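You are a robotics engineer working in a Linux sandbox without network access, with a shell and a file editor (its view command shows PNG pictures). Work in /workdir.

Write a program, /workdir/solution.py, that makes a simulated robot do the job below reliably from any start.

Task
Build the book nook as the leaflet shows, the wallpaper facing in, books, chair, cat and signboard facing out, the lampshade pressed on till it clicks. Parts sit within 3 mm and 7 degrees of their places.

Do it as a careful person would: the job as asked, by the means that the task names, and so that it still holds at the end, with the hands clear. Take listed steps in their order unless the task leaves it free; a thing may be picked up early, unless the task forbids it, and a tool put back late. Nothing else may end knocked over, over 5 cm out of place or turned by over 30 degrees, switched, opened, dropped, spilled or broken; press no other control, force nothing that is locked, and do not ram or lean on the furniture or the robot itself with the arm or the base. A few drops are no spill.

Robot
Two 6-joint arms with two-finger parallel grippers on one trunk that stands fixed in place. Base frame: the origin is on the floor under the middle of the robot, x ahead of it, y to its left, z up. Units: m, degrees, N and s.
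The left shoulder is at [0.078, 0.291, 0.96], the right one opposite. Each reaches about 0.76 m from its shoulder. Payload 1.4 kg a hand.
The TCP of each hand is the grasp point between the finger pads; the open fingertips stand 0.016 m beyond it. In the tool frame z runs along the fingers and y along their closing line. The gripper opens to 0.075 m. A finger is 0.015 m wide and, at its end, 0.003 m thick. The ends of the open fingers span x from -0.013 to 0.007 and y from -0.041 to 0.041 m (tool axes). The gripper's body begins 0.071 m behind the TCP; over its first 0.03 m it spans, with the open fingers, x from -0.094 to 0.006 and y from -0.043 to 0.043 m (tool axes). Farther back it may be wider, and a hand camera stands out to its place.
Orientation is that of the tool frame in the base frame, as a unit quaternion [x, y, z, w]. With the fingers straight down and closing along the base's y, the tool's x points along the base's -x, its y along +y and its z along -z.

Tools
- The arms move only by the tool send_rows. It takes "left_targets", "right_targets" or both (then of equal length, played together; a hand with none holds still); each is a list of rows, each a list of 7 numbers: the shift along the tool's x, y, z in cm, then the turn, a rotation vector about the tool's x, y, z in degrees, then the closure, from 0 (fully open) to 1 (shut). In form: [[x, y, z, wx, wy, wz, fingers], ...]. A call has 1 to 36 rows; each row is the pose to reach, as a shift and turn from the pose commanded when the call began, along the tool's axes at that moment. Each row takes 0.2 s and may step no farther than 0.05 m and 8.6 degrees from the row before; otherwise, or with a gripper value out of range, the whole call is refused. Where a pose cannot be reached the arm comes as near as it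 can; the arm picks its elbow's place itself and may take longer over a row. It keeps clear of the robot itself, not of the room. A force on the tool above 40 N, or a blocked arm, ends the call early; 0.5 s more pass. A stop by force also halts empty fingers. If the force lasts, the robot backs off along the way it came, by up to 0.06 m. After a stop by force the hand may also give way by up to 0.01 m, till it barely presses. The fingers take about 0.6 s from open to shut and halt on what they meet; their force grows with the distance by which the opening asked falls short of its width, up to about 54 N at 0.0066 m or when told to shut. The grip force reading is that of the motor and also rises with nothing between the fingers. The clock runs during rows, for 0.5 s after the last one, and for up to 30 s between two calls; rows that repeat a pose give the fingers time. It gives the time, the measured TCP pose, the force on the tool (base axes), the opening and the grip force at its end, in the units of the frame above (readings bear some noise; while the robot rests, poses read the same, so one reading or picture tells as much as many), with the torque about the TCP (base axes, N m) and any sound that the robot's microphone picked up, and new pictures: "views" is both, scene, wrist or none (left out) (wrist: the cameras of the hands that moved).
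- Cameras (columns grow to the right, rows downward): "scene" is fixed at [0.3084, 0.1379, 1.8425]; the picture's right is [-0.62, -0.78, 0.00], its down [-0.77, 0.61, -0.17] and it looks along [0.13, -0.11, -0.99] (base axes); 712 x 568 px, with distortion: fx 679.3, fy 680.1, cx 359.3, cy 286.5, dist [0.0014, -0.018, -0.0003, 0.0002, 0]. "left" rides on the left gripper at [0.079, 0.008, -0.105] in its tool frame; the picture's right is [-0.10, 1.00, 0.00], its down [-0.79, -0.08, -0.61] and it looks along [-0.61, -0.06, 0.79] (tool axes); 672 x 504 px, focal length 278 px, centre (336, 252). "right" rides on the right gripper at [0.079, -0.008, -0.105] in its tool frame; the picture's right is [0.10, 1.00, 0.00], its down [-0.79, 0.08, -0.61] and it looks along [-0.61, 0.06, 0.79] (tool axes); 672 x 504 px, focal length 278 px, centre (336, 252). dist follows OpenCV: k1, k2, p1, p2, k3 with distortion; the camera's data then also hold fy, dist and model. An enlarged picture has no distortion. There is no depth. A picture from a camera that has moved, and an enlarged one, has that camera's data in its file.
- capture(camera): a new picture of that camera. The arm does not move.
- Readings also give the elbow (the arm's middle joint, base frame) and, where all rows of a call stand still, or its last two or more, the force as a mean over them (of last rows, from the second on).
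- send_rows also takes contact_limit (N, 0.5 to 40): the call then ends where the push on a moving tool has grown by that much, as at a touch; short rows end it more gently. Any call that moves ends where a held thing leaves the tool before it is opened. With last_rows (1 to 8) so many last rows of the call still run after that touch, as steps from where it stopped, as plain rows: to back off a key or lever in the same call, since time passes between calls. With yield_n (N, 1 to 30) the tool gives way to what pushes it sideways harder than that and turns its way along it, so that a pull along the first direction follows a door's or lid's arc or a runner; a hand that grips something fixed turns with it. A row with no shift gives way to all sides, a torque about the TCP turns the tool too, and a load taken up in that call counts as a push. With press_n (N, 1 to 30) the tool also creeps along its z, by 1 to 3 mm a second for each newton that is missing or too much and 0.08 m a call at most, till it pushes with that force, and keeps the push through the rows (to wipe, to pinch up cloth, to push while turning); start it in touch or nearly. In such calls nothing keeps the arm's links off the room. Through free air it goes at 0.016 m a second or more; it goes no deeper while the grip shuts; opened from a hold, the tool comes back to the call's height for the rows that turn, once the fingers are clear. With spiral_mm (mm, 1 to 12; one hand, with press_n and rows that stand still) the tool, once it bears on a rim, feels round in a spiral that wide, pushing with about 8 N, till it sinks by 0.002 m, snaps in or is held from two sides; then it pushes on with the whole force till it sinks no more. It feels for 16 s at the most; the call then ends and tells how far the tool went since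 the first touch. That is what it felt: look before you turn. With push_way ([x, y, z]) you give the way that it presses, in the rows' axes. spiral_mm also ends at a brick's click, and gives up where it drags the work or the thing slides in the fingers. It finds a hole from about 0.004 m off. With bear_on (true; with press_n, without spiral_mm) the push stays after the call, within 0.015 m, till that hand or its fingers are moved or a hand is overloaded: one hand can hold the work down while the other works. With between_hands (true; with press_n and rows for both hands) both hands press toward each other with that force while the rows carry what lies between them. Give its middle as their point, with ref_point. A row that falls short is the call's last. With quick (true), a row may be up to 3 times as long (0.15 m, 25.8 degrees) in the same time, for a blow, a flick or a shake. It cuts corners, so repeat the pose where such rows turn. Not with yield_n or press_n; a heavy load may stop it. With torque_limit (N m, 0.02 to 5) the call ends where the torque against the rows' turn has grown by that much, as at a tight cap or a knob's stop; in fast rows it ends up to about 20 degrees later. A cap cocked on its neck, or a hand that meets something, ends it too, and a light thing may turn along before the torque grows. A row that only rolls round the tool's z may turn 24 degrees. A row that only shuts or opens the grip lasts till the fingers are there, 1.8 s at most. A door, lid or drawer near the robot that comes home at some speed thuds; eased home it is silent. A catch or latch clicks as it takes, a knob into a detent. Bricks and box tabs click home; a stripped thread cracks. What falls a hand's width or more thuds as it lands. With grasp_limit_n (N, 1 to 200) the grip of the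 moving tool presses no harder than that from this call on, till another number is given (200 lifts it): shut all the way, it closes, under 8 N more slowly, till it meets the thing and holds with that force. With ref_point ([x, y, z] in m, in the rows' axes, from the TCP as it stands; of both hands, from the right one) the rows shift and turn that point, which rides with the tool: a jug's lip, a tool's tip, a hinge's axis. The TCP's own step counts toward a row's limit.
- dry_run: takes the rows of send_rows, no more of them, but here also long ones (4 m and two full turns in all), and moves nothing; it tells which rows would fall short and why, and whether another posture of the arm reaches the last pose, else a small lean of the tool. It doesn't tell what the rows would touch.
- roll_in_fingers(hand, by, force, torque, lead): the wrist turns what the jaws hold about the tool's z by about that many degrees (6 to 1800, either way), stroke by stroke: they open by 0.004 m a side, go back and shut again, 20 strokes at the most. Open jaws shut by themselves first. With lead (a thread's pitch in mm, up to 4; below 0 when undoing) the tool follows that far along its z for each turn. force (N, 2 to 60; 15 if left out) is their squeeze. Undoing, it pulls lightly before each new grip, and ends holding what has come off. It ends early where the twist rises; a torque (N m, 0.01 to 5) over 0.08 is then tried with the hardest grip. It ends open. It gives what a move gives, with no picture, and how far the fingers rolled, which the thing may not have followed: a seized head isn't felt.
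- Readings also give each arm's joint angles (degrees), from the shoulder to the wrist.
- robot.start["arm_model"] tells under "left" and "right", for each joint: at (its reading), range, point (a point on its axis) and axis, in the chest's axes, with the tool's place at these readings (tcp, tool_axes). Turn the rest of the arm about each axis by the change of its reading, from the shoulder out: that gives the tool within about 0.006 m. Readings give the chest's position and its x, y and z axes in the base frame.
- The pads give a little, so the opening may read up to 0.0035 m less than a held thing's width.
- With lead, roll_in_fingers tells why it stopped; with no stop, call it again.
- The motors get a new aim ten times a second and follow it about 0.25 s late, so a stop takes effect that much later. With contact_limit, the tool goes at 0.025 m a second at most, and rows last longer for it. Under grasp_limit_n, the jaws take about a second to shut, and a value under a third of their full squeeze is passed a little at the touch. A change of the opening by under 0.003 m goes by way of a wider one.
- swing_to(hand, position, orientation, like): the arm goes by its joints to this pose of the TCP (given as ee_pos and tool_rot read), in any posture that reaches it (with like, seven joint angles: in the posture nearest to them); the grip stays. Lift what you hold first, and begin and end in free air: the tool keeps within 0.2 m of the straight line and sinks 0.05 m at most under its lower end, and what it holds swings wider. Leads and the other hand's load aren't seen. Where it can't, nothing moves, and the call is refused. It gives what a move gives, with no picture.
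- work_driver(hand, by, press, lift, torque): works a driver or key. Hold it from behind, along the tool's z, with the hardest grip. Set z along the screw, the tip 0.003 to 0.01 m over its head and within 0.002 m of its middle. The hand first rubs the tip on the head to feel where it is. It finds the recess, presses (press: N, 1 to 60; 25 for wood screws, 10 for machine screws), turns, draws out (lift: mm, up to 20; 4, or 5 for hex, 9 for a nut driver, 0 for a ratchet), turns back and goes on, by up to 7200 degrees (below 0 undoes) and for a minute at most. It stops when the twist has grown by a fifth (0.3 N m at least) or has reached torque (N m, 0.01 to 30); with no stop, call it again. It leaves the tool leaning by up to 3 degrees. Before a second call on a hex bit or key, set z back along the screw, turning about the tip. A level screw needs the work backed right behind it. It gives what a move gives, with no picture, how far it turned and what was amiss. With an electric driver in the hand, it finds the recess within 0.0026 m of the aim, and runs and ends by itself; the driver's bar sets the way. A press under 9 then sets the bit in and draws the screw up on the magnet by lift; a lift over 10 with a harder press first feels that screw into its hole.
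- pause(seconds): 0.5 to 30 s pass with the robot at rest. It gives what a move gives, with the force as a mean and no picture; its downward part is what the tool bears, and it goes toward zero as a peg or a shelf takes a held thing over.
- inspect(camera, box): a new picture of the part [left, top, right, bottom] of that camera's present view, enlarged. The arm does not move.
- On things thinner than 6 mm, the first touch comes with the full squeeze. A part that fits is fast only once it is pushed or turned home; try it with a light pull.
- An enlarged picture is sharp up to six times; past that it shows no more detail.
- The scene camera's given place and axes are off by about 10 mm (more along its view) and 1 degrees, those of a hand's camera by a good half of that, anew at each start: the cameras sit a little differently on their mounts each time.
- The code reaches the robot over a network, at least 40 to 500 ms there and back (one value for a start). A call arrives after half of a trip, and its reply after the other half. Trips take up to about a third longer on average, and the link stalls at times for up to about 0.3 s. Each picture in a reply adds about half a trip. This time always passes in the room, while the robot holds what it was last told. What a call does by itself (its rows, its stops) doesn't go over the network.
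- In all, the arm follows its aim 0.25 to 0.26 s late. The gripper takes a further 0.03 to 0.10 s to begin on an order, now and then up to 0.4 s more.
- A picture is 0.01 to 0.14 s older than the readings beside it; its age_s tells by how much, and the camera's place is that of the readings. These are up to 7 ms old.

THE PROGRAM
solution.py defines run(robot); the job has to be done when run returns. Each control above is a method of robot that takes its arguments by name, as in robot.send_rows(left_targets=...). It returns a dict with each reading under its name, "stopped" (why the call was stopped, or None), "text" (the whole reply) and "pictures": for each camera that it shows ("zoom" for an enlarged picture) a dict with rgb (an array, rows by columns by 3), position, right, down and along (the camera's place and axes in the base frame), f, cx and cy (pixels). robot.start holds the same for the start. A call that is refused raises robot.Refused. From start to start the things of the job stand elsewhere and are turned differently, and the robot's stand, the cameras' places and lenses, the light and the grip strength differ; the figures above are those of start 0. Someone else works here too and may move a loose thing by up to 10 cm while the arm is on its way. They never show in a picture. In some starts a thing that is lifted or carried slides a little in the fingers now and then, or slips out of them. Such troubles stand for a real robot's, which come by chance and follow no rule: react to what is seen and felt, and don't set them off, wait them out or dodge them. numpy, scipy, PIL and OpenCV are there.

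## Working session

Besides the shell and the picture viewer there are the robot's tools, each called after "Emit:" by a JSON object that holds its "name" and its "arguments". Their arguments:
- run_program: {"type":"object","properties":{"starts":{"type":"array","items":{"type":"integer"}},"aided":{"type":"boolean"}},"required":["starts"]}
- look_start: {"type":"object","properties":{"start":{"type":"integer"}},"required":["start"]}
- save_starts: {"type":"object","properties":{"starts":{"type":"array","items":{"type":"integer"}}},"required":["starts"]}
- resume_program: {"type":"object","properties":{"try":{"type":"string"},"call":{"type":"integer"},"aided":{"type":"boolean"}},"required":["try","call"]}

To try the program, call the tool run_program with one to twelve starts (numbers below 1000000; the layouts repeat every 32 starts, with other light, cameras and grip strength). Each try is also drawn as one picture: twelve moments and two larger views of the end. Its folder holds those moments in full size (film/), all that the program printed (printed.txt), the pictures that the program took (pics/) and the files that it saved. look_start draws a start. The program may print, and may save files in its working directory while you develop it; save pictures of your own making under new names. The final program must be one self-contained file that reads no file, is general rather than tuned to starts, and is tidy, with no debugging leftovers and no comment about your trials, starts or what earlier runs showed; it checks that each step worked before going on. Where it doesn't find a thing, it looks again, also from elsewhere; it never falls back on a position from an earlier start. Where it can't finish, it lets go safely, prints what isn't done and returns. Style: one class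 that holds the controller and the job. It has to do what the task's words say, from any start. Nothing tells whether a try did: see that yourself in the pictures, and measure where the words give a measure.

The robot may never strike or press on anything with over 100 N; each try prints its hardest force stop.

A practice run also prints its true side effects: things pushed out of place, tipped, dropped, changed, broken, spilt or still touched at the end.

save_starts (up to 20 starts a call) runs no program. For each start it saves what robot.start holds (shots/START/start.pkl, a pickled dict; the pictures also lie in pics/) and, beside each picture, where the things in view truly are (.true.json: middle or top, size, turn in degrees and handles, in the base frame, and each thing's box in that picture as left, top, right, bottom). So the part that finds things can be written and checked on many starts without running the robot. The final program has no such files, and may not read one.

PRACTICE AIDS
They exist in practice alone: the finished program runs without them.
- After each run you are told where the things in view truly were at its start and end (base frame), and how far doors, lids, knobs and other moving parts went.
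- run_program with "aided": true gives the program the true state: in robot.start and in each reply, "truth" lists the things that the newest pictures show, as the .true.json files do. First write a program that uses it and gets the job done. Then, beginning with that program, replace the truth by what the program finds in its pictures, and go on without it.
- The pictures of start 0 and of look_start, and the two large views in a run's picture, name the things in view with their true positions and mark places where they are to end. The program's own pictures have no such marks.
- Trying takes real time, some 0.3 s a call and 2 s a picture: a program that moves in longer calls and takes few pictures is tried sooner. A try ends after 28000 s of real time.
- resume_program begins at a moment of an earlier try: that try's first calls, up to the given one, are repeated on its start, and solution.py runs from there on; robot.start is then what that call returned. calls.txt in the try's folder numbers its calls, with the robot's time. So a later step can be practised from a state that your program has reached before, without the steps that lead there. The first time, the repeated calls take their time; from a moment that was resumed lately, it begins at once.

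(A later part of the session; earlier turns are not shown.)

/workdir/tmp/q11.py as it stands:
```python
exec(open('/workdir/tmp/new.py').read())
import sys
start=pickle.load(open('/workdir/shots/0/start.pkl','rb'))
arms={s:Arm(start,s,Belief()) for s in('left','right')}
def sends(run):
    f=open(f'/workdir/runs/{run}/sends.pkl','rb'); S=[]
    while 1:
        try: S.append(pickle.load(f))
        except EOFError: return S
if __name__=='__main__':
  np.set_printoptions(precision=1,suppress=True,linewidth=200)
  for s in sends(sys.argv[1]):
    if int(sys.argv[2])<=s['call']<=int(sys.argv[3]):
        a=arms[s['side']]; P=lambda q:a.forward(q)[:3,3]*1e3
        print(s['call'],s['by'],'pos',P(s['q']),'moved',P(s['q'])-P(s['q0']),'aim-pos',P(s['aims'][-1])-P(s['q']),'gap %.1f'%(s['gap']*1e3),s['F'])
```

```bash
cd /workdir && cat src/arm.py src/eyes.py; cat exp/dbg.py
```

```text
# ---------------------------------------------------------------- the arms

SHOULDER, UPPER, FOREARM, FOREARM_RISE, WRIST = 0.02, 0.264, 0.245, 0.06, 0.0737
HAND = np.array([0.044, 0, 0.1666])
OPEN = 0.075
STIFFNESS = np.array([80, 80, 80, 10, 10, 10])
SLOP, DRIFT = np.array([0.1, 0.04, 0.04, 0.04, 0.1, 0.1]) * RAD, np.full(6, 0.16 * RAD)
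ROW = np.array([100, 100, 100, 1 / RAD, 1 / RAD, 1 / RAD])


def eased(count):
    """Shares of a way that begins and ends slowly."""
    shares = np.arange(1, count + 1) / count
    return shares - 0.45 * np.sin(2 * math.pi * shares) / (2 * math.pi)


def lasting(steps):
    """The shares of two errors of the joints that outlast these steps: one goes with the posture, one with any move."""
    most = np.abs(steps).max(-1, keepdims=True) * np.ones(6)
    return np.exp(-(most / (25 * RAD)) ** 2), np.exp(-np.abs(steps) / (2 * RAD) - np.minimum(0.1, most / (2 * RAD)))


def finger_shape(gap):
    """The two fingers as the hand's camera sees them, in the tool frame."""
    levels = [(16, -5.6, -0.4, 2.2), (-9.5, -27.3, 0.2, 6.9), (-42, -59.6, 2.9, 20.2)]
    rings = [np.array([(x, gap / MM / 2 + y, z) for x in (back, 6.5) for y in ys]) for z, back, *ys in levels]
    shape = Shape([Solid(np.r_[a, b] * (1, side, 1), BLACK) for side in (-1, 1) for a, b in zip(rings, rings[1:])])
    real = shape.edges[:, :2, 2].max(1) - np.minimum(shape.edges[:, :2, 2].min(1), 0) > 5 * MM
    shape.edges, shape.crease = shape.edges[real], np.zeros(real.sum(), bool)
    return shape


PALM = Shape([box((-97, 8), (-66, 66), (-88, -43), BLACK, False),
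              lathe([(30, -197), (30, -88)], UNKNOWN, (-44, 0), 8, False),
              box((-125, -15), (-30, 30), (-197, -137), UNKNOWN, False)])


class Arm:
    """What is known of an arm: its kinematics, its readings, the pose it was told and the pose it is believed to have."""

    def __init__(self, start, side, belief):
        self.side, self.belief = side, belief
        left = side == "left"
        self.signs = np.array([-1, 1, 1, 1, -1, -1.0]) if left else np.ones(6)
        self.base = np.array([0.06, 0.3 if left else -0.3, 0.96])
        ends = np.array(start["arm_model"][side]["range"]).T
        self.limits = np.sort([self.own_angles(end) for end in ends], axis=0)
        self.keys = [side + " joints", side + " drift", side + " slop"]
        self.eye_keys = self.keys + [side + " eye"]
        self.forget()
        self.angles = self.own_angles(start[side + "_joint angles"])
        self.slack, self.closure, self.load, self.held_gap = np.zeros(3), 0.0, None, 0.0
        self.pressing, self.adrift = None, False
        self.rest = np.array([0.045, 0.535, 1.02, 94 * RAD, 0.05]) * ((1, 1, 1, 1, 1) if left else (1, -1, 1, -1, 1))
        self.lag, self.friction = np.array([(0, -0.12, -0.13, 0.06, 0, 0), (0.29, 0.85, 0.55, 0.47, 0.47, 0.37)]) * RAD
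        self.note(start)
        self.aim, self.lens, self.balance = self.forward(self.angles), View(start["pictures"][side]), None
        self.mount = inv(self.aim) @ self.lens.given

    def forget(self):
        """Back to what is known beforehand of the joints' offsets, sag and backlash and of the camera's mount."""
        self.belief.reset(self.side + " joints", np.r_[np.full(6, 2 * RAD), np.full(3, 0.03), np.full(3, 0.15 * RAD),
                                                       np.full(3, 0.5 * MM)])
        self.belief.reset(self.side + " drift", DRIFT)
        self.belief.reset(self.side + " slop", SLOP)
        self.belief.reset(self.side + " eye", spread(6, 6, 0.6, 0.6))

    def own_angles(self, reading):
        return (np.array(reading)[[0, 1, 3, 4, 5, 6]] - (0, 0, 0, 0, 90, 0)) * RAD * self.signs

    def forward(self, q):
        pitches = np.cumsum(q[1:4])
        s, c = np.sin(pitches), np.cos(pitches)
        out = SHOULDER + UPPER * s[0] + FOREARM * s[1] - FOREARM_RISE * c[1] + WRIST * s[2]
        up = UPPER * c[0] + FOREARM * c[1] + FOREARM_RISE * s[1] + WRIST * c[2]
        T = turn(2, q[0]) @ turn(1, pitches[2]) @ turn(0, q[4]) @ turn(2, q[5])
        T[:3, 3] = self.base + (out * math.cos(q[0]), out * math.sin(q[0]), up) + T[:3, :3] @ HAND
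        return T

    def solve(self, poses):
        """Joint angles for one or many poses, and the room that is left: to the joints' ends and to full stretch."""
        R = poses[..., :3, :3]
        wrist = poses[..., :3, 3] - R @ HAND - self.base
        azimuth = np.arctan2(wrist[..., 1], wrist[..., 0])
        c, s = np.cos(azimuth)[..., None], np.sin(azimuth)[..., None]
        out, side = c * R[..., 0, :] + s * R[..., 1, :], c * R[..., 1, :] - s * R[..., 0, :]
        pitch = np.arctan2(out[..., 2], R[..., 2, 2]) % (2 * math.pi)
        r = np.hypot(wrist[..., 0], wrist[..., 1]) - SHOULDER - WRIST * np.sin(pitch)
        h = wrist[..., 2] - WRIST * np.cos(pitch)
        lower = math.hypot(FOREARM, FOREARM_RISE)
        bend = np.arccos(np.clip((r * r + h * h - UPPER ** 2 - lower ** 2) / (2 * UPPER * lower), -1, 1))
        shoulder = np.arctan2(r, h) - np.arctan2(lower * np.sin(bend), UPPER + lower * np.cos(bend))
        elbow = bend + math.atan2(FOREARM_RISE, FOREARM)
        q = np.stack([azimuth, shoulder, elbow, pitch - shoulder - elbow, -np.arcsin(np.clip(side[..., 2], -1, 1)),
                      np.arctan2(side[..., 0], side[..., 1])], -1)
        return q, np.minimum(q - self.limits[0], self.limits[1] - q).min(-1), UPPER + lower - np.hypot(r, h)

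    def error(self, q):
        """How far the links stand from the motors' readings, by the joints' offsets and their sag."""
        values = self.belief[self.side + " joints"]
        fore = q[..., 1] + q[..., 2]
        wrist = 0.1 * np.sin(fore + q[..., 3])
        elbow = wrist + 1.6 * (FOREARM * np.sin(fore) - FOREARM_RISE * np.cos(fore))
        none = np.zeros_like(fore)
        sag = np.stack([none, elbow + 0.69 * np.sin(q[..., 1]), elbow, wrist, none, none], -1)
        return values[:6] + sag * np.r_[0, values[6:9], 0, 0]

    @property
    def pose(self):
        values = self.belief[self.side + " joints"]
        q = self.angles + self.error(self.angles) + self.belief[self.side + " drift"] + self.belief[self.side + " slop"]
        q[[0, 4, 5]] += values[9:12] * self.slack
        T = self.forward(q)
        T[:3, 3] += values[12:]
        return T

    @property
    def camera(self):
        return self.pose @ self.mount @ from_vector(self.belief[self.side + " eye"])

    @property
    def bodies(self):
        at = self.pose
        return [Body(finger_shape(self.gap), at), Body(PALM, at)]

    @property
    def parked(self):
        return math.dist(self.pose[:3, 3], self.rest[:3]) < 0.06

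    @property
    def fence(self):
        """A tall body around the whole arm and onward, seen from above."""
        out = turn(2, self.angles[0])[:3, :3]
        links = self.base + np.array([(x, y, 0) for x in (0, 0.9) for y in (-0.06, 0.06)]) @ out.T
        points = np.r_[links, apply(self.pose, np.r_[palm_cloud(0.03), finger_cloud(0.03)])][:, :2] / MM
        outline = points[ConvexHull(points).vertices]
        return Body(Shape([Solid([(x, y, z) for x, y in outline for z in (700, 1500)], UNKNOWN, False)]), np.eye(4))

    def motor_angles(self, poses):
        """The readings at which the tool will truly have these poses, if it goes there from where it is."""
        values, drift, slop = (self.belief[key] for key in self.keys)
        q = self.solve(shift(*-values[12:]) @ poses)[0]
        q = q - self.error(q - self.error(q))
        drift_kept, slop_kept = lasting(q - self.angles)
        q -= drift * drift_kept + slop * slop_kept
        step = (q - self.angles)[..., [0, 4, 5]] - values[9:12] * self.slack
        q[..., [0, 4, 5]] -= values[9:12] * np.clip(self.slack + step / (0.1 * RAD), -1, 1)
        return q

    def note(self, reply):
        """Takes the readings of a reply."""
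        self.gap = reply[self.side + "_finger_gap"]
        tool = pose(Rotation.from_quat(reply[self.side + "_tool_rot"]).as_matrix(), reply[self.side + "_ee_pos"])
        angles = self.solve(tool)[0]
        step, self.angles = angles - self.angles, angles
        self.slack = np.clip(self.slack + step[[0, 4, 5]] / (0.1 * RAD), -1, 1)
        for key, kept, size in zip(self.keys[1:], lasting(step), (DRIFT, SLOP)):
            self.belief.fade(key, kept, size * np.sqrt(1 - kept ** 2))

    def lead(self, q, coming_from):
        """By how much the joints' aims must lead on the way to these angles, for their friction."""
        return self.lag + self.friction * np.clip((q - coming_from) / (0.12 * RAD), -1, 1)

    def bend(self, q, force, point):
        """By how much more they must lead to push with this force, at a point given in the tool's frame."""
        slope = [(apply(self.forward(q + 1e-5 * way), point) - apply(self.forward(q), point)) / 1e-5 for way in np.eye(6)]
        return np.array(slope) @ force / STIFFNESS

    def learn_lag(self, coming_from):
        """After a move through free air, the joints that went far tell how much they trail their aim."""
        way = self.angles - coming_from
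        miss = (self.solve(self.aim)[0] - self.angles - self.lag - self.friction * np.sign(way))
        miss = np.where(np.abs(way) > 0.5 * RAD, np.clip(miss, -RAD, RAD), 0)
        self.lag = np.clip(self.lag + 0.04 * miss, -0.8 * RAD, 0.8 * RAD)
        self.friction = np.clip(self.friction + 0.04 * miss * np.sign(way), 0.1 * RAD, 1.2 * RAD)

    def descent(self, tool, point):
        """A function of the height: the motion up from this pose along which no lifting joint comes to stick.

        To that end the hand pitches a little, about a point that rises straight.
        """
        out = turn(2, self.solve(tool)[0][0])[:3, 0]

        def raised(rate, height):
            return shift(*point + height * UP) @ from_vector(np.r_[0, 0, 0, rate * height * np.cross(UP, out)]) @ shift(*-point)

        rates = np.linspace(-0.2, 0.2, 17) * RAD / MM
        here, aside, *above = self.solve(np.array([np.eye(4), shift(*out * MM)] + [raised(rate, 6 * MM) for rate in rates]) @ tool)[0]
        moving = (np.abs(above - here) / (np.abs(aside - here) + 0.15 * RAD))[:, 1:4].min(1)
        return functools.partial(raised, rates[np.argmax(np.minimum(moving, 2.5) - 3 * np.abs(rates) * MM / RAD)])


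class SceneCamera:
    """What is known of the fixed camera."""

    def __init__(self, start, belief):
        self.side, self.belief, self.eye_keys = "scene", belief, ["scene eye"]
        self.lens, self.balance = View(start["pictures"]["scene"]), None
        self.forget()

    def forget(self):
        self.belief.reset("scene eye", spread(10, 16, 1, 1))

    @property
    def camera(self):
        return self.lens.given @ from_vector(self.belief["scene eye"])


# ---------------------------------------------------------------- looking

def in_line(eye, targets, bodies):
    """The bodies that may stand before or right behind the targets, seen from the eye."""
    def cone(body):
        to = apply(body.pose, (body.shape.low + body.shape.high) / 2) - eye
        radius, distance = np.linalg.norm(body.shape.high - body.shape.low) / 2, np.linalg.norm(to)
        return to / distance, math.asin(radius / distance) if radius < distance else math.pi

    cones = [cone(target) for target in targets]
    return [body for body in bodies for other, wide in [cone(body)]
            if any(math.acos(np.clip(way @ other, -1, 1)) < width + wide + 0.02 for way, width in cones)]


def blur_of(view, bodies, covariance):
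    """By how many pixels bodies may stand off their expected place, with this uncertainty of the first."""
    root, frame = np.linalg.cholesky(covariance), bodies[0].pose
    corners = np.concatenate([apply(inv(frame) @ body.pose, body.shape.corners) for body in bodies])
    pixels = view.project(apply(frame, corners))
    seen = view.inside(pixels, -150) | ~view.inside(pixels, -150).any()
    shifts = [view.project(apply(frame @ from_vector(0.1 * v), corners)) - pixels for v in root.T]
    return float(np.median(10 * np.sqrt(np.square(shifts).sum((0, 2)))[seen]))


def with_model_error(fit, eye, body, size_error):
    """A fit's evidence and pull, weakened by what the drawn shape may differ from the real one."""
    size = np.linalg.norm(body.shape.high - body.shape.low) / 2
    sight = apply(inv(body.pose), eye)
    error = np.diag(np.r_[np.full(3, 0.1 * MM), np.full(3, 0.12 * MM / size)] ** 2)
    error[:3, :3] += np.outer(sight, sight) * (size_error / size) ** 2
    weaken = np.linalg.inv(np.eye(6) + fit.evidence @ error)
    return weaken @ fit.evidence, weaken @ (fit.evidence + fit.prior) @ fit.vector


def mat_balance(rgb):
    """What has to be added to a picture's log colours to give the mat its own colour."""
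    level, balance = logs(rgb[::3, ::3]).reshape(-1, 3), np.zeros(3)
    for width in (0.15, 0.1, 0.06):
        mat = (np.abs(chroma(level + balance) - chroma(logs(MAT))) < width).all(1) & (level.mean(1) > 4)
        if mat.mean() > 0.02:
            balance = logs(MAT) - np.median(level[mat], 0)
    return balance


def likeness(level, paint, width=0.1, sheens=(0, 20, 50)):
    """How well log colours agree with a paint, lit or shaded, with or without a sheen: from 0 to 1."""
    red, green, blue = np.moveaxis(level, -1, 0)
    bright = (red + green + blue) / 3
    variance = width ** 2 + (3.5 * np.exp(-bright)) ** 2
    misses = [((red - green - r + g) ** 2 + (blue - green - b + g) ** 2) / variance
              + (np.maximum(np.abs(bright - (r + g + b) / 3 + 0.2) - 0.55, 0) / 0.25) ** 2
              for r, g, b in [logs(np.add(paint, sheen)) for sheen in sheens]]
    return np.exp(-0.5 * np.min(misses, 0))


class Colours:
    """Judges by the colours in a view whether bodies stand at a place. What known bodies cover says nothing."""

    def __init__(self, view, known):
        self.view, self.level = view, logs(view.smooth) + view.balance
        self.mat = likeness(self.level, MAT, 0.055, (0,))
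        covered = np.zeros(self.mat.shape, np.uint8)
        for points in [apply(body.pose, solid.points) for body in known for solid in body.shape.solids]:
            if ((points - view.eye) @ view.pose[:3, 2]).max() > 0.02:
                outline = cv2.convexHull(np.int32(np.clip(view.project(points), -2e4, 2e4) + 0.5))
                cv2.fillConvexPoly(covered, outline, 1)
                cv2.polylines(covered, [outline], True, 1, 2)
        self.open = np.pad(1 - covered[1:-1, 1:-1], 1).astype(np.float32)
        self.maps = {}

    def agreement(self, paint):
        """A map that is high where the view has this paint; a paint of -1 is the mat, and of 0 any other."""
        if paint not in self.maps:
            like = likeness(self.level, paint) if paint[0] > 0 else 0.6
            self.maps[paint] = (self.open * (self.mat if paint[0] < 0 else (1 - self.mat) * like)).ravel()
        return self.maps[paint]

    def cells(self, points, motions):
        """The numbers of the pixels that show each point after each motion."""
        view = self.view
        rows = np.float32((inv(view.pose) @ motions)[:, :3].transpose(1, 0, 2)).reshape(-1, 4)
        *sides, depth = rows.dot(np.float32(np.c_[points, np.ones(len(points))].T)).reshape(3, len(motions), -1)
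        column, row = (np.clip(side / np.maximum(depth, 1e-3) * f + centre + 0.5, 0, size - 1).astype(np.int32)
                       for side, f, centre, size in zip(sides, view.f.tolist(), view.centre.tolist(), view.size.tolist()))
        return row * int(view.size[0]) + column

    def template(self, bodies, count):
        """Points on the bodies as the view would show them, with their paints, and on a rim of mat around them."""
        points = np.concatenate([apply(body.pose, body.shape.points) for body in bodies])
        rim = 3 * MM + 0.04 * np.ptp(points, axis=0).max()
        pixels = self.view.project(np.concatenate([points + rim * way for way in np.r_[np.eye(3), -np.eye(3)]]))
        pixels = np.clip(pixels, -self.view.size, 2 * self.view.size)
        area = max(cv2.contourArea(cv2.convexHull(np.float32(pixels))), 1)
        ticks = [np.arange(a, b + 1, math.sqrt(area / (4 * count))) for a, b in zip(pixels.min(0), pixels.max(0))]
        rays = self.view.rays(np.stack(np.meshgrid(*ticks), -1).reshape(-1, 2))
        depth, paints, _ = cast(self.view.eye, rays, bodies)
        grown = cast(self.view.eye, rays, bodies, -rim)[0]
        inner, random = np.isfinite(depth), np.random.default_rng(0)
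        paints, depth = np.where(inner[:, None], np.nan_to_num(paints), -1), np.where(inner, depth, grown)
        some = np.concatenate([random.permutation(np.flatnonzero(k))[:count] for k in (inner, np.isfinite(grown) & ~inner)])
        return self.view.eye + rays[some] * depth[some, None], paints[some]

    def scores(self, bodies, motions=np.eye(4)[None], count=130):
        """For each motion of the bodies: how well the view agrees with them, and the share of them in sight."""
        points, paints = self.template(bodies, count)
        cells, inner = self.cells(points, motions), paints[:, 0] >= 0
        agreed, seen = np.zeros(cells.shape, np.float32), self.open.ravel()[cells]
        for paint in np.unique(paints, axis=0):
            same = (paints == paint).all(1)
            agreed[:, same] = self.agreement(tuple(paint))[cells[:, same]]
        body, rim = (agreed[:, k].sum(1) / (0.85 * seen[:, k].sum(1) + 0.15 * k.sum() + 1e-6) for k in (inner, ~inner))
        return body * (0.35 + 0.65 * rim), seen[:, inner].sum(1) / max(inner.sum(), 1)

    def align(self, bodies, at, covariance, tries=400, rounds=5):
        """The score and the pose, near this one, at which the view agrees best with bodies given around the origin."""
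        random, mean, root = np.random.default_rng(0), np.zeros(6), np.linalg.cholesky(covariance)
        weigh = np.linalg.inv(root).T
        for _ in range(rounds):
            there, vectors = at @ from_vector(mean), mean + random.normal(size=(tries, 6)) @ root.T
            scores = self.scores([Body(body.shape, there @ body.pose) for body in bodies],
                                 at @ from_vectors(vectors) @ inv(there), 150)[0]
            best = np.argsort(0.002 * np.square(vectors @ weigh).sum(1) - scores)[:tries // 16]
            mean, root = vectors[best].mean(0), np.linalg.cholesky(np.cov(vectors[best].T) + 0.2 * root @ root.T)
        return scores[best].mean(), at @ from_vector(mean)

    def search(self, bodies, symmetry, mat_outline):
        """The likeliest poses on the table, best first, for bodies that are given around the origin."""
        points = np.concatenate([apply(body.pose, body.shape.points) for body in bodies])
        size, z = np.ptp(points, axis=0)[:2], TABLE_Z - points[:, 2].min()
        pitch = 1.5 * MM + 0.05 * size.min()
        places = np.stack(np.meshgrid(np.arange(0.2, 0.85, pitch), np.arange(-0.65, 0.8, pitch), z), -1).reshape(-1, 3)
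        places = places[self.view.inside(self.view.project(places)) & (inside(mat_outline, places) > 4 * MM + 0.2 * size.min())]
        if not len(places):
            return []
        core = [(x, y, points[:, 2].mean()) for x, y in itertools.product(np.linspace(-0.24, 0.24, 4) * size.min(), repeat=2)]
        filled = (self.open * (1 - self.mat)).ravel()[self.cells(core, from_vectors(places))].mean(1)
        places, rough, fine = places[filled >= min(0.3, filled.max())], [], []
        middle, step = places.mean(0), 15 * RAD if size.max() < 0.1 else 10 * RAD
        for yaw in np.arange(0, 2 * math.pi / symmetry - 1e-6, step) if symmetry else [0]:
            there = [Body(body.shape, upright(*middle, yaw) @ body.pose) for body in bodies]
            scores = self.scores(there, from_vectors(places - middle), 50)[0]
            rough += [(scores[k], places[k], yaw) for k in np.argsort(-scores)[:100]]
        deviations = spread(1.5 * pitch / MM, 0.01, 0.01, 12 if symmetry else 0.01)
        while rough and len(fine) < 4:
            _, place, yaw = max(rough, key=lambda entry: entry[0])
            fine.append(self.align(bodies, upright(*place, yaw), np.diag(deviations ** 2)))
            rough = [entry for entry in rough if math.dist(entry[1], place) > 0.7 * size.min()]
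        return sorted(fine, key=lambda entry: -entry[0])


def outline_of_mat(view):
    """Corners of the mat, as far as the view shows it."""
    mat = np.uint8(likeness(logs(view.smooth) + view.balance, MAT, 0.06, (0,)) > 0.4)
    _, labels, stats, _ = cv2.connectedComponentsWithStats(cv2.morphologyEx(mat, cv2.MORPH_OPEN, np.ones((5, 5))))
    areas = stats[1:, cv2.CC_STAT_AREA]
    pixels = np.argwhere(np.isin(labels, 1 + np.flatnonzero(areas > 0.08 * areas.max())))[:, ::-1]
    return view.on_level(cv2.convexHull(np.float32(pixels))[:, 0], TABLE_Z)[:, :2]


def inside(outline, points):
    """How far points lie inside a convex outline, seen from above."""
    planes = ConvexHull(outline).equations
    return -(points[..., :2] @ planes[:, :2].T + planes[:, 2]).max(-1)


def books_in_front(view, shelf):
    """Whether the books are at a shelf's -y, judged by the long side that the view shows."""
    side = np.sign(apply(inv(shelf), view.eye)[1])
    points = np.stack(np.meshgrid(np.linspace(-22, 22, 60), side * 9.95, np.linspace(10, 22, 7)), -1)[0] * MM
    level = logs(view.sample(view.project(apply(shelf, points))))
    pattern = np.median(np.abs(level[3:] - level[:-3]).mean((0, 2)))
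    return (pattern > 0.1) == (side < 0)

import time, pickle, sys; SENDS=open('sends.pkl','wb')
LOG=open('log.txt','w'); FITS=open('fits.pkl','wb')
SC=np.array([1e3,1e3,1e3,1/RAD,1/RAD,1/RAD]); J=[None]
def log(*a):
    LOG.write(' '.join(np.array2string(x,precision=1 if np.abs(x).max()>.5 else 2,suppress_small=True,max_line_width=200) if isinstance(x,np.ndarray) else f'{x:.3g}' if isinstance(x,float) else str(x) for x in a)+'\n'); LOG.flush()
NPIC=[0]; NCALL=[0]
CLOCK=[0]; LAST=[None]
def clock(job=None): return round(CLOCK[0])
class Counted:
    def __init__(s,r): s.r=r; s.start=r.start; s.Refused=r.Refused
    def __getattr__(s,n):
        def f(**k):
            NCALL[0]+=1; r=getattr(s.r,n)(**k); s.last=r
            if 'clock' in r and n!='inspect': CLOCK[0]=r['clock']; LAST[0]=r
            extra=[l for l in r.get('text','').split('\n') if not l.startswith(('left_','right_','left joints','right joints','chest','clock','stops so far','picture','zoom','Picture'))and l.strip()]
            if n!='inspect' and (extra or r.get('stopped')): log('      call',NCALL[0],r.get('stopped'),str(extra)[:300])
            return r
        return f
def patch(name):
    def deco(f):
        old=getattr(BookNook,name); setattr(BookNook,name,lambda *a,**k:f(old,*a,**k))
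    return deco
@patch('__init__')
def _(old,self,robot): J[0]=self; old(self,Counted(robot))
@patch('picture')
def _(old,self,eye,*a,**k):
    v=old(self,eye,*a,**k); NPIC[0]+=1; v.n=NPIC[0]; v.call=NCALL[0]; v.drawn={}; return v
def draw(view,name,f):
    if f.count>12:
        view.drawn[name]=visible_edges(view,[Body(b.shape,f.motion@b.pose) for b in f.bodies],f.others,900)[1]
    im=(255*(view.rgb[:,:,::-1]/255)**0.75).astype(np.uint8)
    for i,px in enumerate(view.drawn.values()):
        for u in np.round(px).astype(int): im[u[1],u[0]]=[(255,255,0),(255,0,255),(0,255,255),(0,255,0)][i%4]
    cv2.imwrite(f'p{view.n:03d}.jpg',im,[1,88])
@patch('fit')
def _(old,self,eye,view,thing,*a,**k):
    t=time.process_time(); f=old(self,eye,view,thing,*a,**k)
    log(f'      fit p{view.n} {eye.side[0]} {thing.name} {f.support:.2f} n{f.count} d',f.vector*SC,'sd',np.sqrt(np.diag(f.covariance))*SC,f'{time.process_time()-t:.1f}s')
    if thing.name not in view.drawn: draw(view,thing.name,f)
    return f
@patch('accept')
def _(old,self,eye,view,thing,f):
    draw(view,thing.name,f); old(self,eye,view,thing,f)
    pickle.dump(dict(n=view.n,call=view.call,name=thing.name,eye=getattr(eye,'side','scene'),cam=eye.camera,pose=thing.pose,held=isinstance(thing.parent,Arm),support=f.support,balance=view.balance,
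       hand=(eye.pose,eye.gap) if isinstance(eye,Arm) else None,others=[(b.name,b.pose) for b in f.others if b.name]),FITS); FITS.flush()
def told(name,show):
    @patch(name)
    def _(old,self,*a,**k):
        log(f'{"  "*DEPTH[0]}> {name}',*show(*a),f't{clock()} c{NCALL[0]} cpu{time.process_time():.0f}'); DEPTH[0]+=1
        try: return old(self,*a,**k)
        finally: DEPTH[0]-=1
DEPTH=[0]
def xyz(T): return np.r_[T[:3,3]*1e3,yaw_of(T)/RAD]
for n_,s_ in dict(survey=lambda:(),review=lambda:(),calibrate=lambda a:(a.side,),examine=lambda p:(p.name,),explore=lambda m,v:([t.name for t in m],),
    take=lambda a,t,k:(a.side,t.name,'lean',LEANS[k%len(LEANS)],'head',t.kind.grips[k].heading,'skew',t.kind.grips[k].skew,xyz(t.pose)),
    mount=lambda a,p:(p.name,'gap',a.gap*1e3,'in hand',to_vector(inv(turn(1,math.pi))@p.relative)*SC),set_down=lambda a,s,c:(xyz(s[0]),len(s)),slide=lambda b,h,g:(b.name,xyz(b.pose),xyz(g)),let_go=lambda a,p:(),right=lambda w:(w.leaning*1e3,)).items(): told(n_,s_)
@patch('recognise')
def _(old,self,eye,view,thing,*a):
    r=old(self,eye,view,thing,*a); log('    recognise',thing.name,float(r[0]),xyz(r[1])); return r
def miss(job,part):
    M=inv(job.seat(part))@part.pose; M=M@min(part.kind.turns,key=lambda T:abs(yaw_of(M@T))); return to_vector(M)*SC
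@patch('look')
def _(old,self,arm,part):
    before=miss(self,part); r=old(self,arm,part); log('    look',f'p{NPIC[0]}',part.name,'before',before,'after',miss(self,part),'' if r else 'UNSEEN'); return r
@patch('watch')
def _(old,self,part):
    before=miss(self,part); old(self,part); log('    WATCH',f'p{NPIC[0]}',part.name,'before',before,'after',miss(self,part))
_books=books_in_front
def books_in_front(view,shelf):
    side = np.sign(apply(inv(shelf), view.eye)[1])
    points = np.stack(np.meshgrid(np.linspace(-22, 22, 60), side * 9.95, np.linspace(10, 22, 7)), -1)[0] * MM
    level = logs(view.sample(view.project(apply(shelf, points))))
    log('    books p%d'%view.n,float(np.median(np.abs(level[3:] - level[:-3]).mean((0, 2)))),side); return _books(view,shelf)
def save(job,name):
    S=dict(b=(job.belief.blocks,job.belief.mean,job.belief.covariance),n=NPIC[0],calls=NCALL[0],
      things={n:(getattr(t.parent,'name',getattr(t.parent,'side',None)),t.local,t.seated) for n,t in job.things.items()},
      arms=[dict({k:v for k,v in vars(a).items() if k not in('robot','belief','reply','lens','load')},load=a.load.name if a.load else None) for a in job.arms],
      scene=(job.scene.lens.given,job.scene.balance),extra={k:v for k,v in vars(job).items() if k not in('robot','belief','arms','scene','things','floor','parts','rack','shade','setbacks','lost','ghosts')},
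      layout=dict(mat=job.mat,poses={t.name:t.pose for t in job.things.values() if t.known}))
    pickle.dump(S,open(name,'wb'))
def load(job,name):
    S=pickle.load(open(name,'rb')); job.belief.blocks,job.belief.mean,job.belief.covariance=S['b']; NPIC[0]=S['n']; NCALL[0]=S['calls']; par=dict(job.things,**{a.side:a for a in job.arms})
    for n,(p,l,s) in S['things'].items(): t=job.things[n]; t.parent=par.get(p); t.local=l; t.seated=s
    for a,d in zip(job.arms,S['arms']): vars(a).update(d); a.load=job.things.get(a.load)
    job.scene.lens.given,job.scene.balance=S['scene']; vars(job).update(S['extra'])
@patch('step')
def _(old,self):
    save(self,f's{NCALL[0]:04d}.pkl'); return old(self)
def calib(job):
    for arm in job.arms:
        b=job.belief[arm.side+' joints']; log(arm.side,'offsets',b[:6]/RAD,'sag',b[6:9]*100,'backlash',b[9:12]/RAD,'eye',job.belief[arm.side+' eye']*SC,'lag',arm.lag/RAD,'fric',arm.friction/RAD)
@patch('send')
def _(old,job,self,aims,*a,**k):
    q0,a0,lag,fr=self.angles,self.solve(self.aim)[0],self.lag,self.friction
    try: old(job,self,aims,*a,**k)
    finally:
        pickle.dump(dict(side=self.side,call=NCALL[0],q0=q0,a0=a0,aims=self.solve(np.array(aims))[0],q=self.angles,lag=lag,fr=fr,load=getattr(self.load,'name',None),by=sys._getframe(3).f_code.co_name,F=LAST[0][self.side+'_force'],coarse=self.own_angles(LAST[0][self.side+'_joint angles']),gap=self.gap),SENDS); SENDS.flush()
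_tr=Trouble.__init__
def _t(self,text,lost=None): log('!! TROUBLE',text,f't{clock()} c{NCALL[0]} p{NPIC[0]}'); _tr(self,text,lost)
Trouble.__init__=_t
@patch('get_to_know')
def _(old,self):
    old(self); log('get_to_know ok'); calib(self); save(self,'end.pkl')
@patch('approve')
def _(old,self,arm,part):
    try: old(self,arm,part)
    finally:
        if part.known: log('    APPROVE',f'p{NPIC[0]}',part.name,part.seated,miss(self,part))
_print=print
def print(*a):
    import traceback
    if isinstance(a[-1],Exception) and not isinstance(a[-1],Trouble): log('Traceback',traceback.format_exc()[-900:]); log('END exc')
    _print(*a)
_run=run
def run(robot):
    import traceback
    try: _run(robot)
    except Exception: log('Traceback',traceback.format_exc()[-700:]); print(traceback.format_exc()[-80:])
    job=J[0]; save(job,'last.pkl'); log('END',f't{clock()} c{NCALL[0]} p{NPIC[0]} cpu{time.process_time():.0f}',[p.name for p in job.parts if not p.seated]); print('seated',sum(p.seated for p in job.parts))
```

```bash
cd /workdir && cat tmp/crop.py tmp/raw.py; python3 tmp/q11.py 033_start69 429 450; ls runs/033_start69/pics | sed -n 1,5p
```

```text
# crops around a thing in overlay pictures: python3 tmp/crop.py RUN START NAME HALF P...
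exec(open('/workdir/tmp/new.py').read())
run,st,half=sys.argv[1],sys.argv[2],int(sys.argv[5]); cx,cy=int(sys.argv[3]),int(sys.argv[4]); ims=[]
for n in sys.argv[6:]:
    im=cv2.imread(f'/workdir/runs/{run}_start{st}/p{int(n):03d}.jpg')[cy-half:cy+half,cx-half:cx+half]
    im=cv2.resize((255*(im/255)**.6).astype(np.uint8),(380,380),interpolation=cv2.INTER_CUBIC); cv2.putText(im,n,(4,16),0,.55,(0,255,255),2); ims.append(im)
while len(ims)%4: ims.append(0*ims[0])
cv2.imwrite('/workdir/tmp/a.png',np.vstack([np.hstack(ims[i:i+4]) for i in range(0,len(ims),4)]))
# montage of raw (and overlay) pictures: python3 tmp/raw.py RUN/START/P ...
import sys,cv2,glob,numpy as np
ims=[]
for a in sys.argv[1:]:
    r,s,n=a.split('/'); d=f'/workdir/runs/{r}_start{s}'
    f=sorted(glob.glob(f'{d}/pics/*_zoom.png'))[int(n)-1]; im=cv2.imread(f); im=(255*(im/255)**.75).astype(np.uint8)
    im=cv2.resize(im,(448,336),interpolation=cv2.INTER_AREA); cv2.putText(im,a,(4,16),0,.5,(0,255,255),2); ims.append(im)
c=4 if len(ims)>6 or len(ims)==4 else 3
while len(ims)%c: ims.append(0*ims[0])
cv2.imwrite('/workdir/tmp/a.png',np.vstack([np.hstack(ims[i:i+c]) for i in range(0,len(ims),c)]))
430 follow pos [385.   75.1 831.8] moved [ 52.9 156.   48.2] aim-pos [-0.   3.1 -6.4] gap 15.1 [-1.3, 1.0, 1.7]
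432 go pos [387.5  73.5 821.4] moved [  2.5  -1.6 -10.4] aim-pos [-1.1  3.5 -5.4] gap 15.1 [-0.3, -1.2, 1.1]
434 go pos [384.8  73.4 830.2] moved [-2.7 -0.1  8.8] aim-pos [ 0.2 -0.3  4.8] gap 15.1 [1.0, 1.1, -0.5]
435 go pos [385.2  73.3 820.7] moved [ 0.4 -0.1 -9.5] aim-pos [ 1.   1.1 -2.2] gap 15.1 [-2.9, 3.2, 0.4]
437 press pos [385.6  72.3 812. ] moved [ 0.4 -1.  -8.7] aim-pos [ -3.    1.3 -11.8] gap 15.1 [-2.2, 1.9, 4.3]
438 relax pos [385.1  72.4 812.5] moved [-0.5  0.1  0.5] aim-pos [-0.5 -0.1 -2.3] gap 15.1 [-2.4, 3.8, 0.4]
440 go pos [384.7  73.  827.5] moved [-0.4  0.6 15. ] aim-pos [ 2.8 -2.4  7.6] gap 15.1 [-0.6, 0.0, -2.6]
441 go pos [386.   74.6 818.5] moved [ 1.3  1.6 -9. ] aim-pos [1.7 0.5 3.8] gap 15.1 [5.0, -4.5, -1.5]
443 press pos [386.9  74.5 810.5] moved [ 0.9 -0.1 -8. ] aim-pos [-3.9  2.2 -9.6] gap 15.1 [-3.0, 2.1, 4.1]
444 relax pos [387.4  74.7 811.2] moved [0.5 0.2 0.7] aim-pos [-1.3 -0.1 -2.2] gap 15.1 [3.2, -3.2, 1.8]
446 let_go pos [386.9  74.2 810.9] moved [-0.5 -0.5 -0.3] aim-pos [-0.8  0.4 -1.9] gap 25.3 [-0.6, 0.0, 0.6]
447 go pos [386.6  75.1 834. ] moved [-0.3  0.9 23.1] aim-pos [ 2.6 -2.7  8.8] gap 25.3 [-0.4, -0.1, -1.3]
449 follow pos [303.6  25.  851.9] moved [-83.  -50.1  17.9] aim-pos [0.3 0.1 1.5] gap 75.1 [5.1, -3.0, -0.5]
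000_left.json
000_left.png
000_right.json
000_right.png
000_scene.json
```

```bash
cd /workdir && cat > tmp/rc.py <<'E'
# raw crops: python3 tmp/rc.py cx cy half RUN/START/P ...
import sys,cv2,glob,numpy as np
cx,cy,half=map(int,sys.argv[1:4]); ims=[]
for a in sys.argv[4:]:
    r,s,n=a.split('/'); d=f'/workdir/runs/{r}_start{s}'
    f=sorted(glob.glob(f'{d}/pics/*_zoom.png'))[int(n)-1]; im=cv2.imread(f); im=(255*(im/255)**.7).astype(np.uint8)
    im=cv2.resize(im[max(cy-half,0):cy+half,max(cx-half,0):cx+half],(420,420),interpolation=cv2.INTER_CUBIC); cv2.putText(im,a,(4,16),0,.5,(0,255,255),2); ims.append(im)
c=4
while len(ims)%c: ims.append(0*ims[0])
cv2.imwrite('/workdir/tmp/a.png',np.vstack([np.hstack(ims[i:i+c]) for i in range(0,len(ims),c)]))
E
python3 tmp/rc.py 336 252 90 033/69/{167,168,169,170,171,172,173,174,175,176,181,185}
```

```text
(no output)
```

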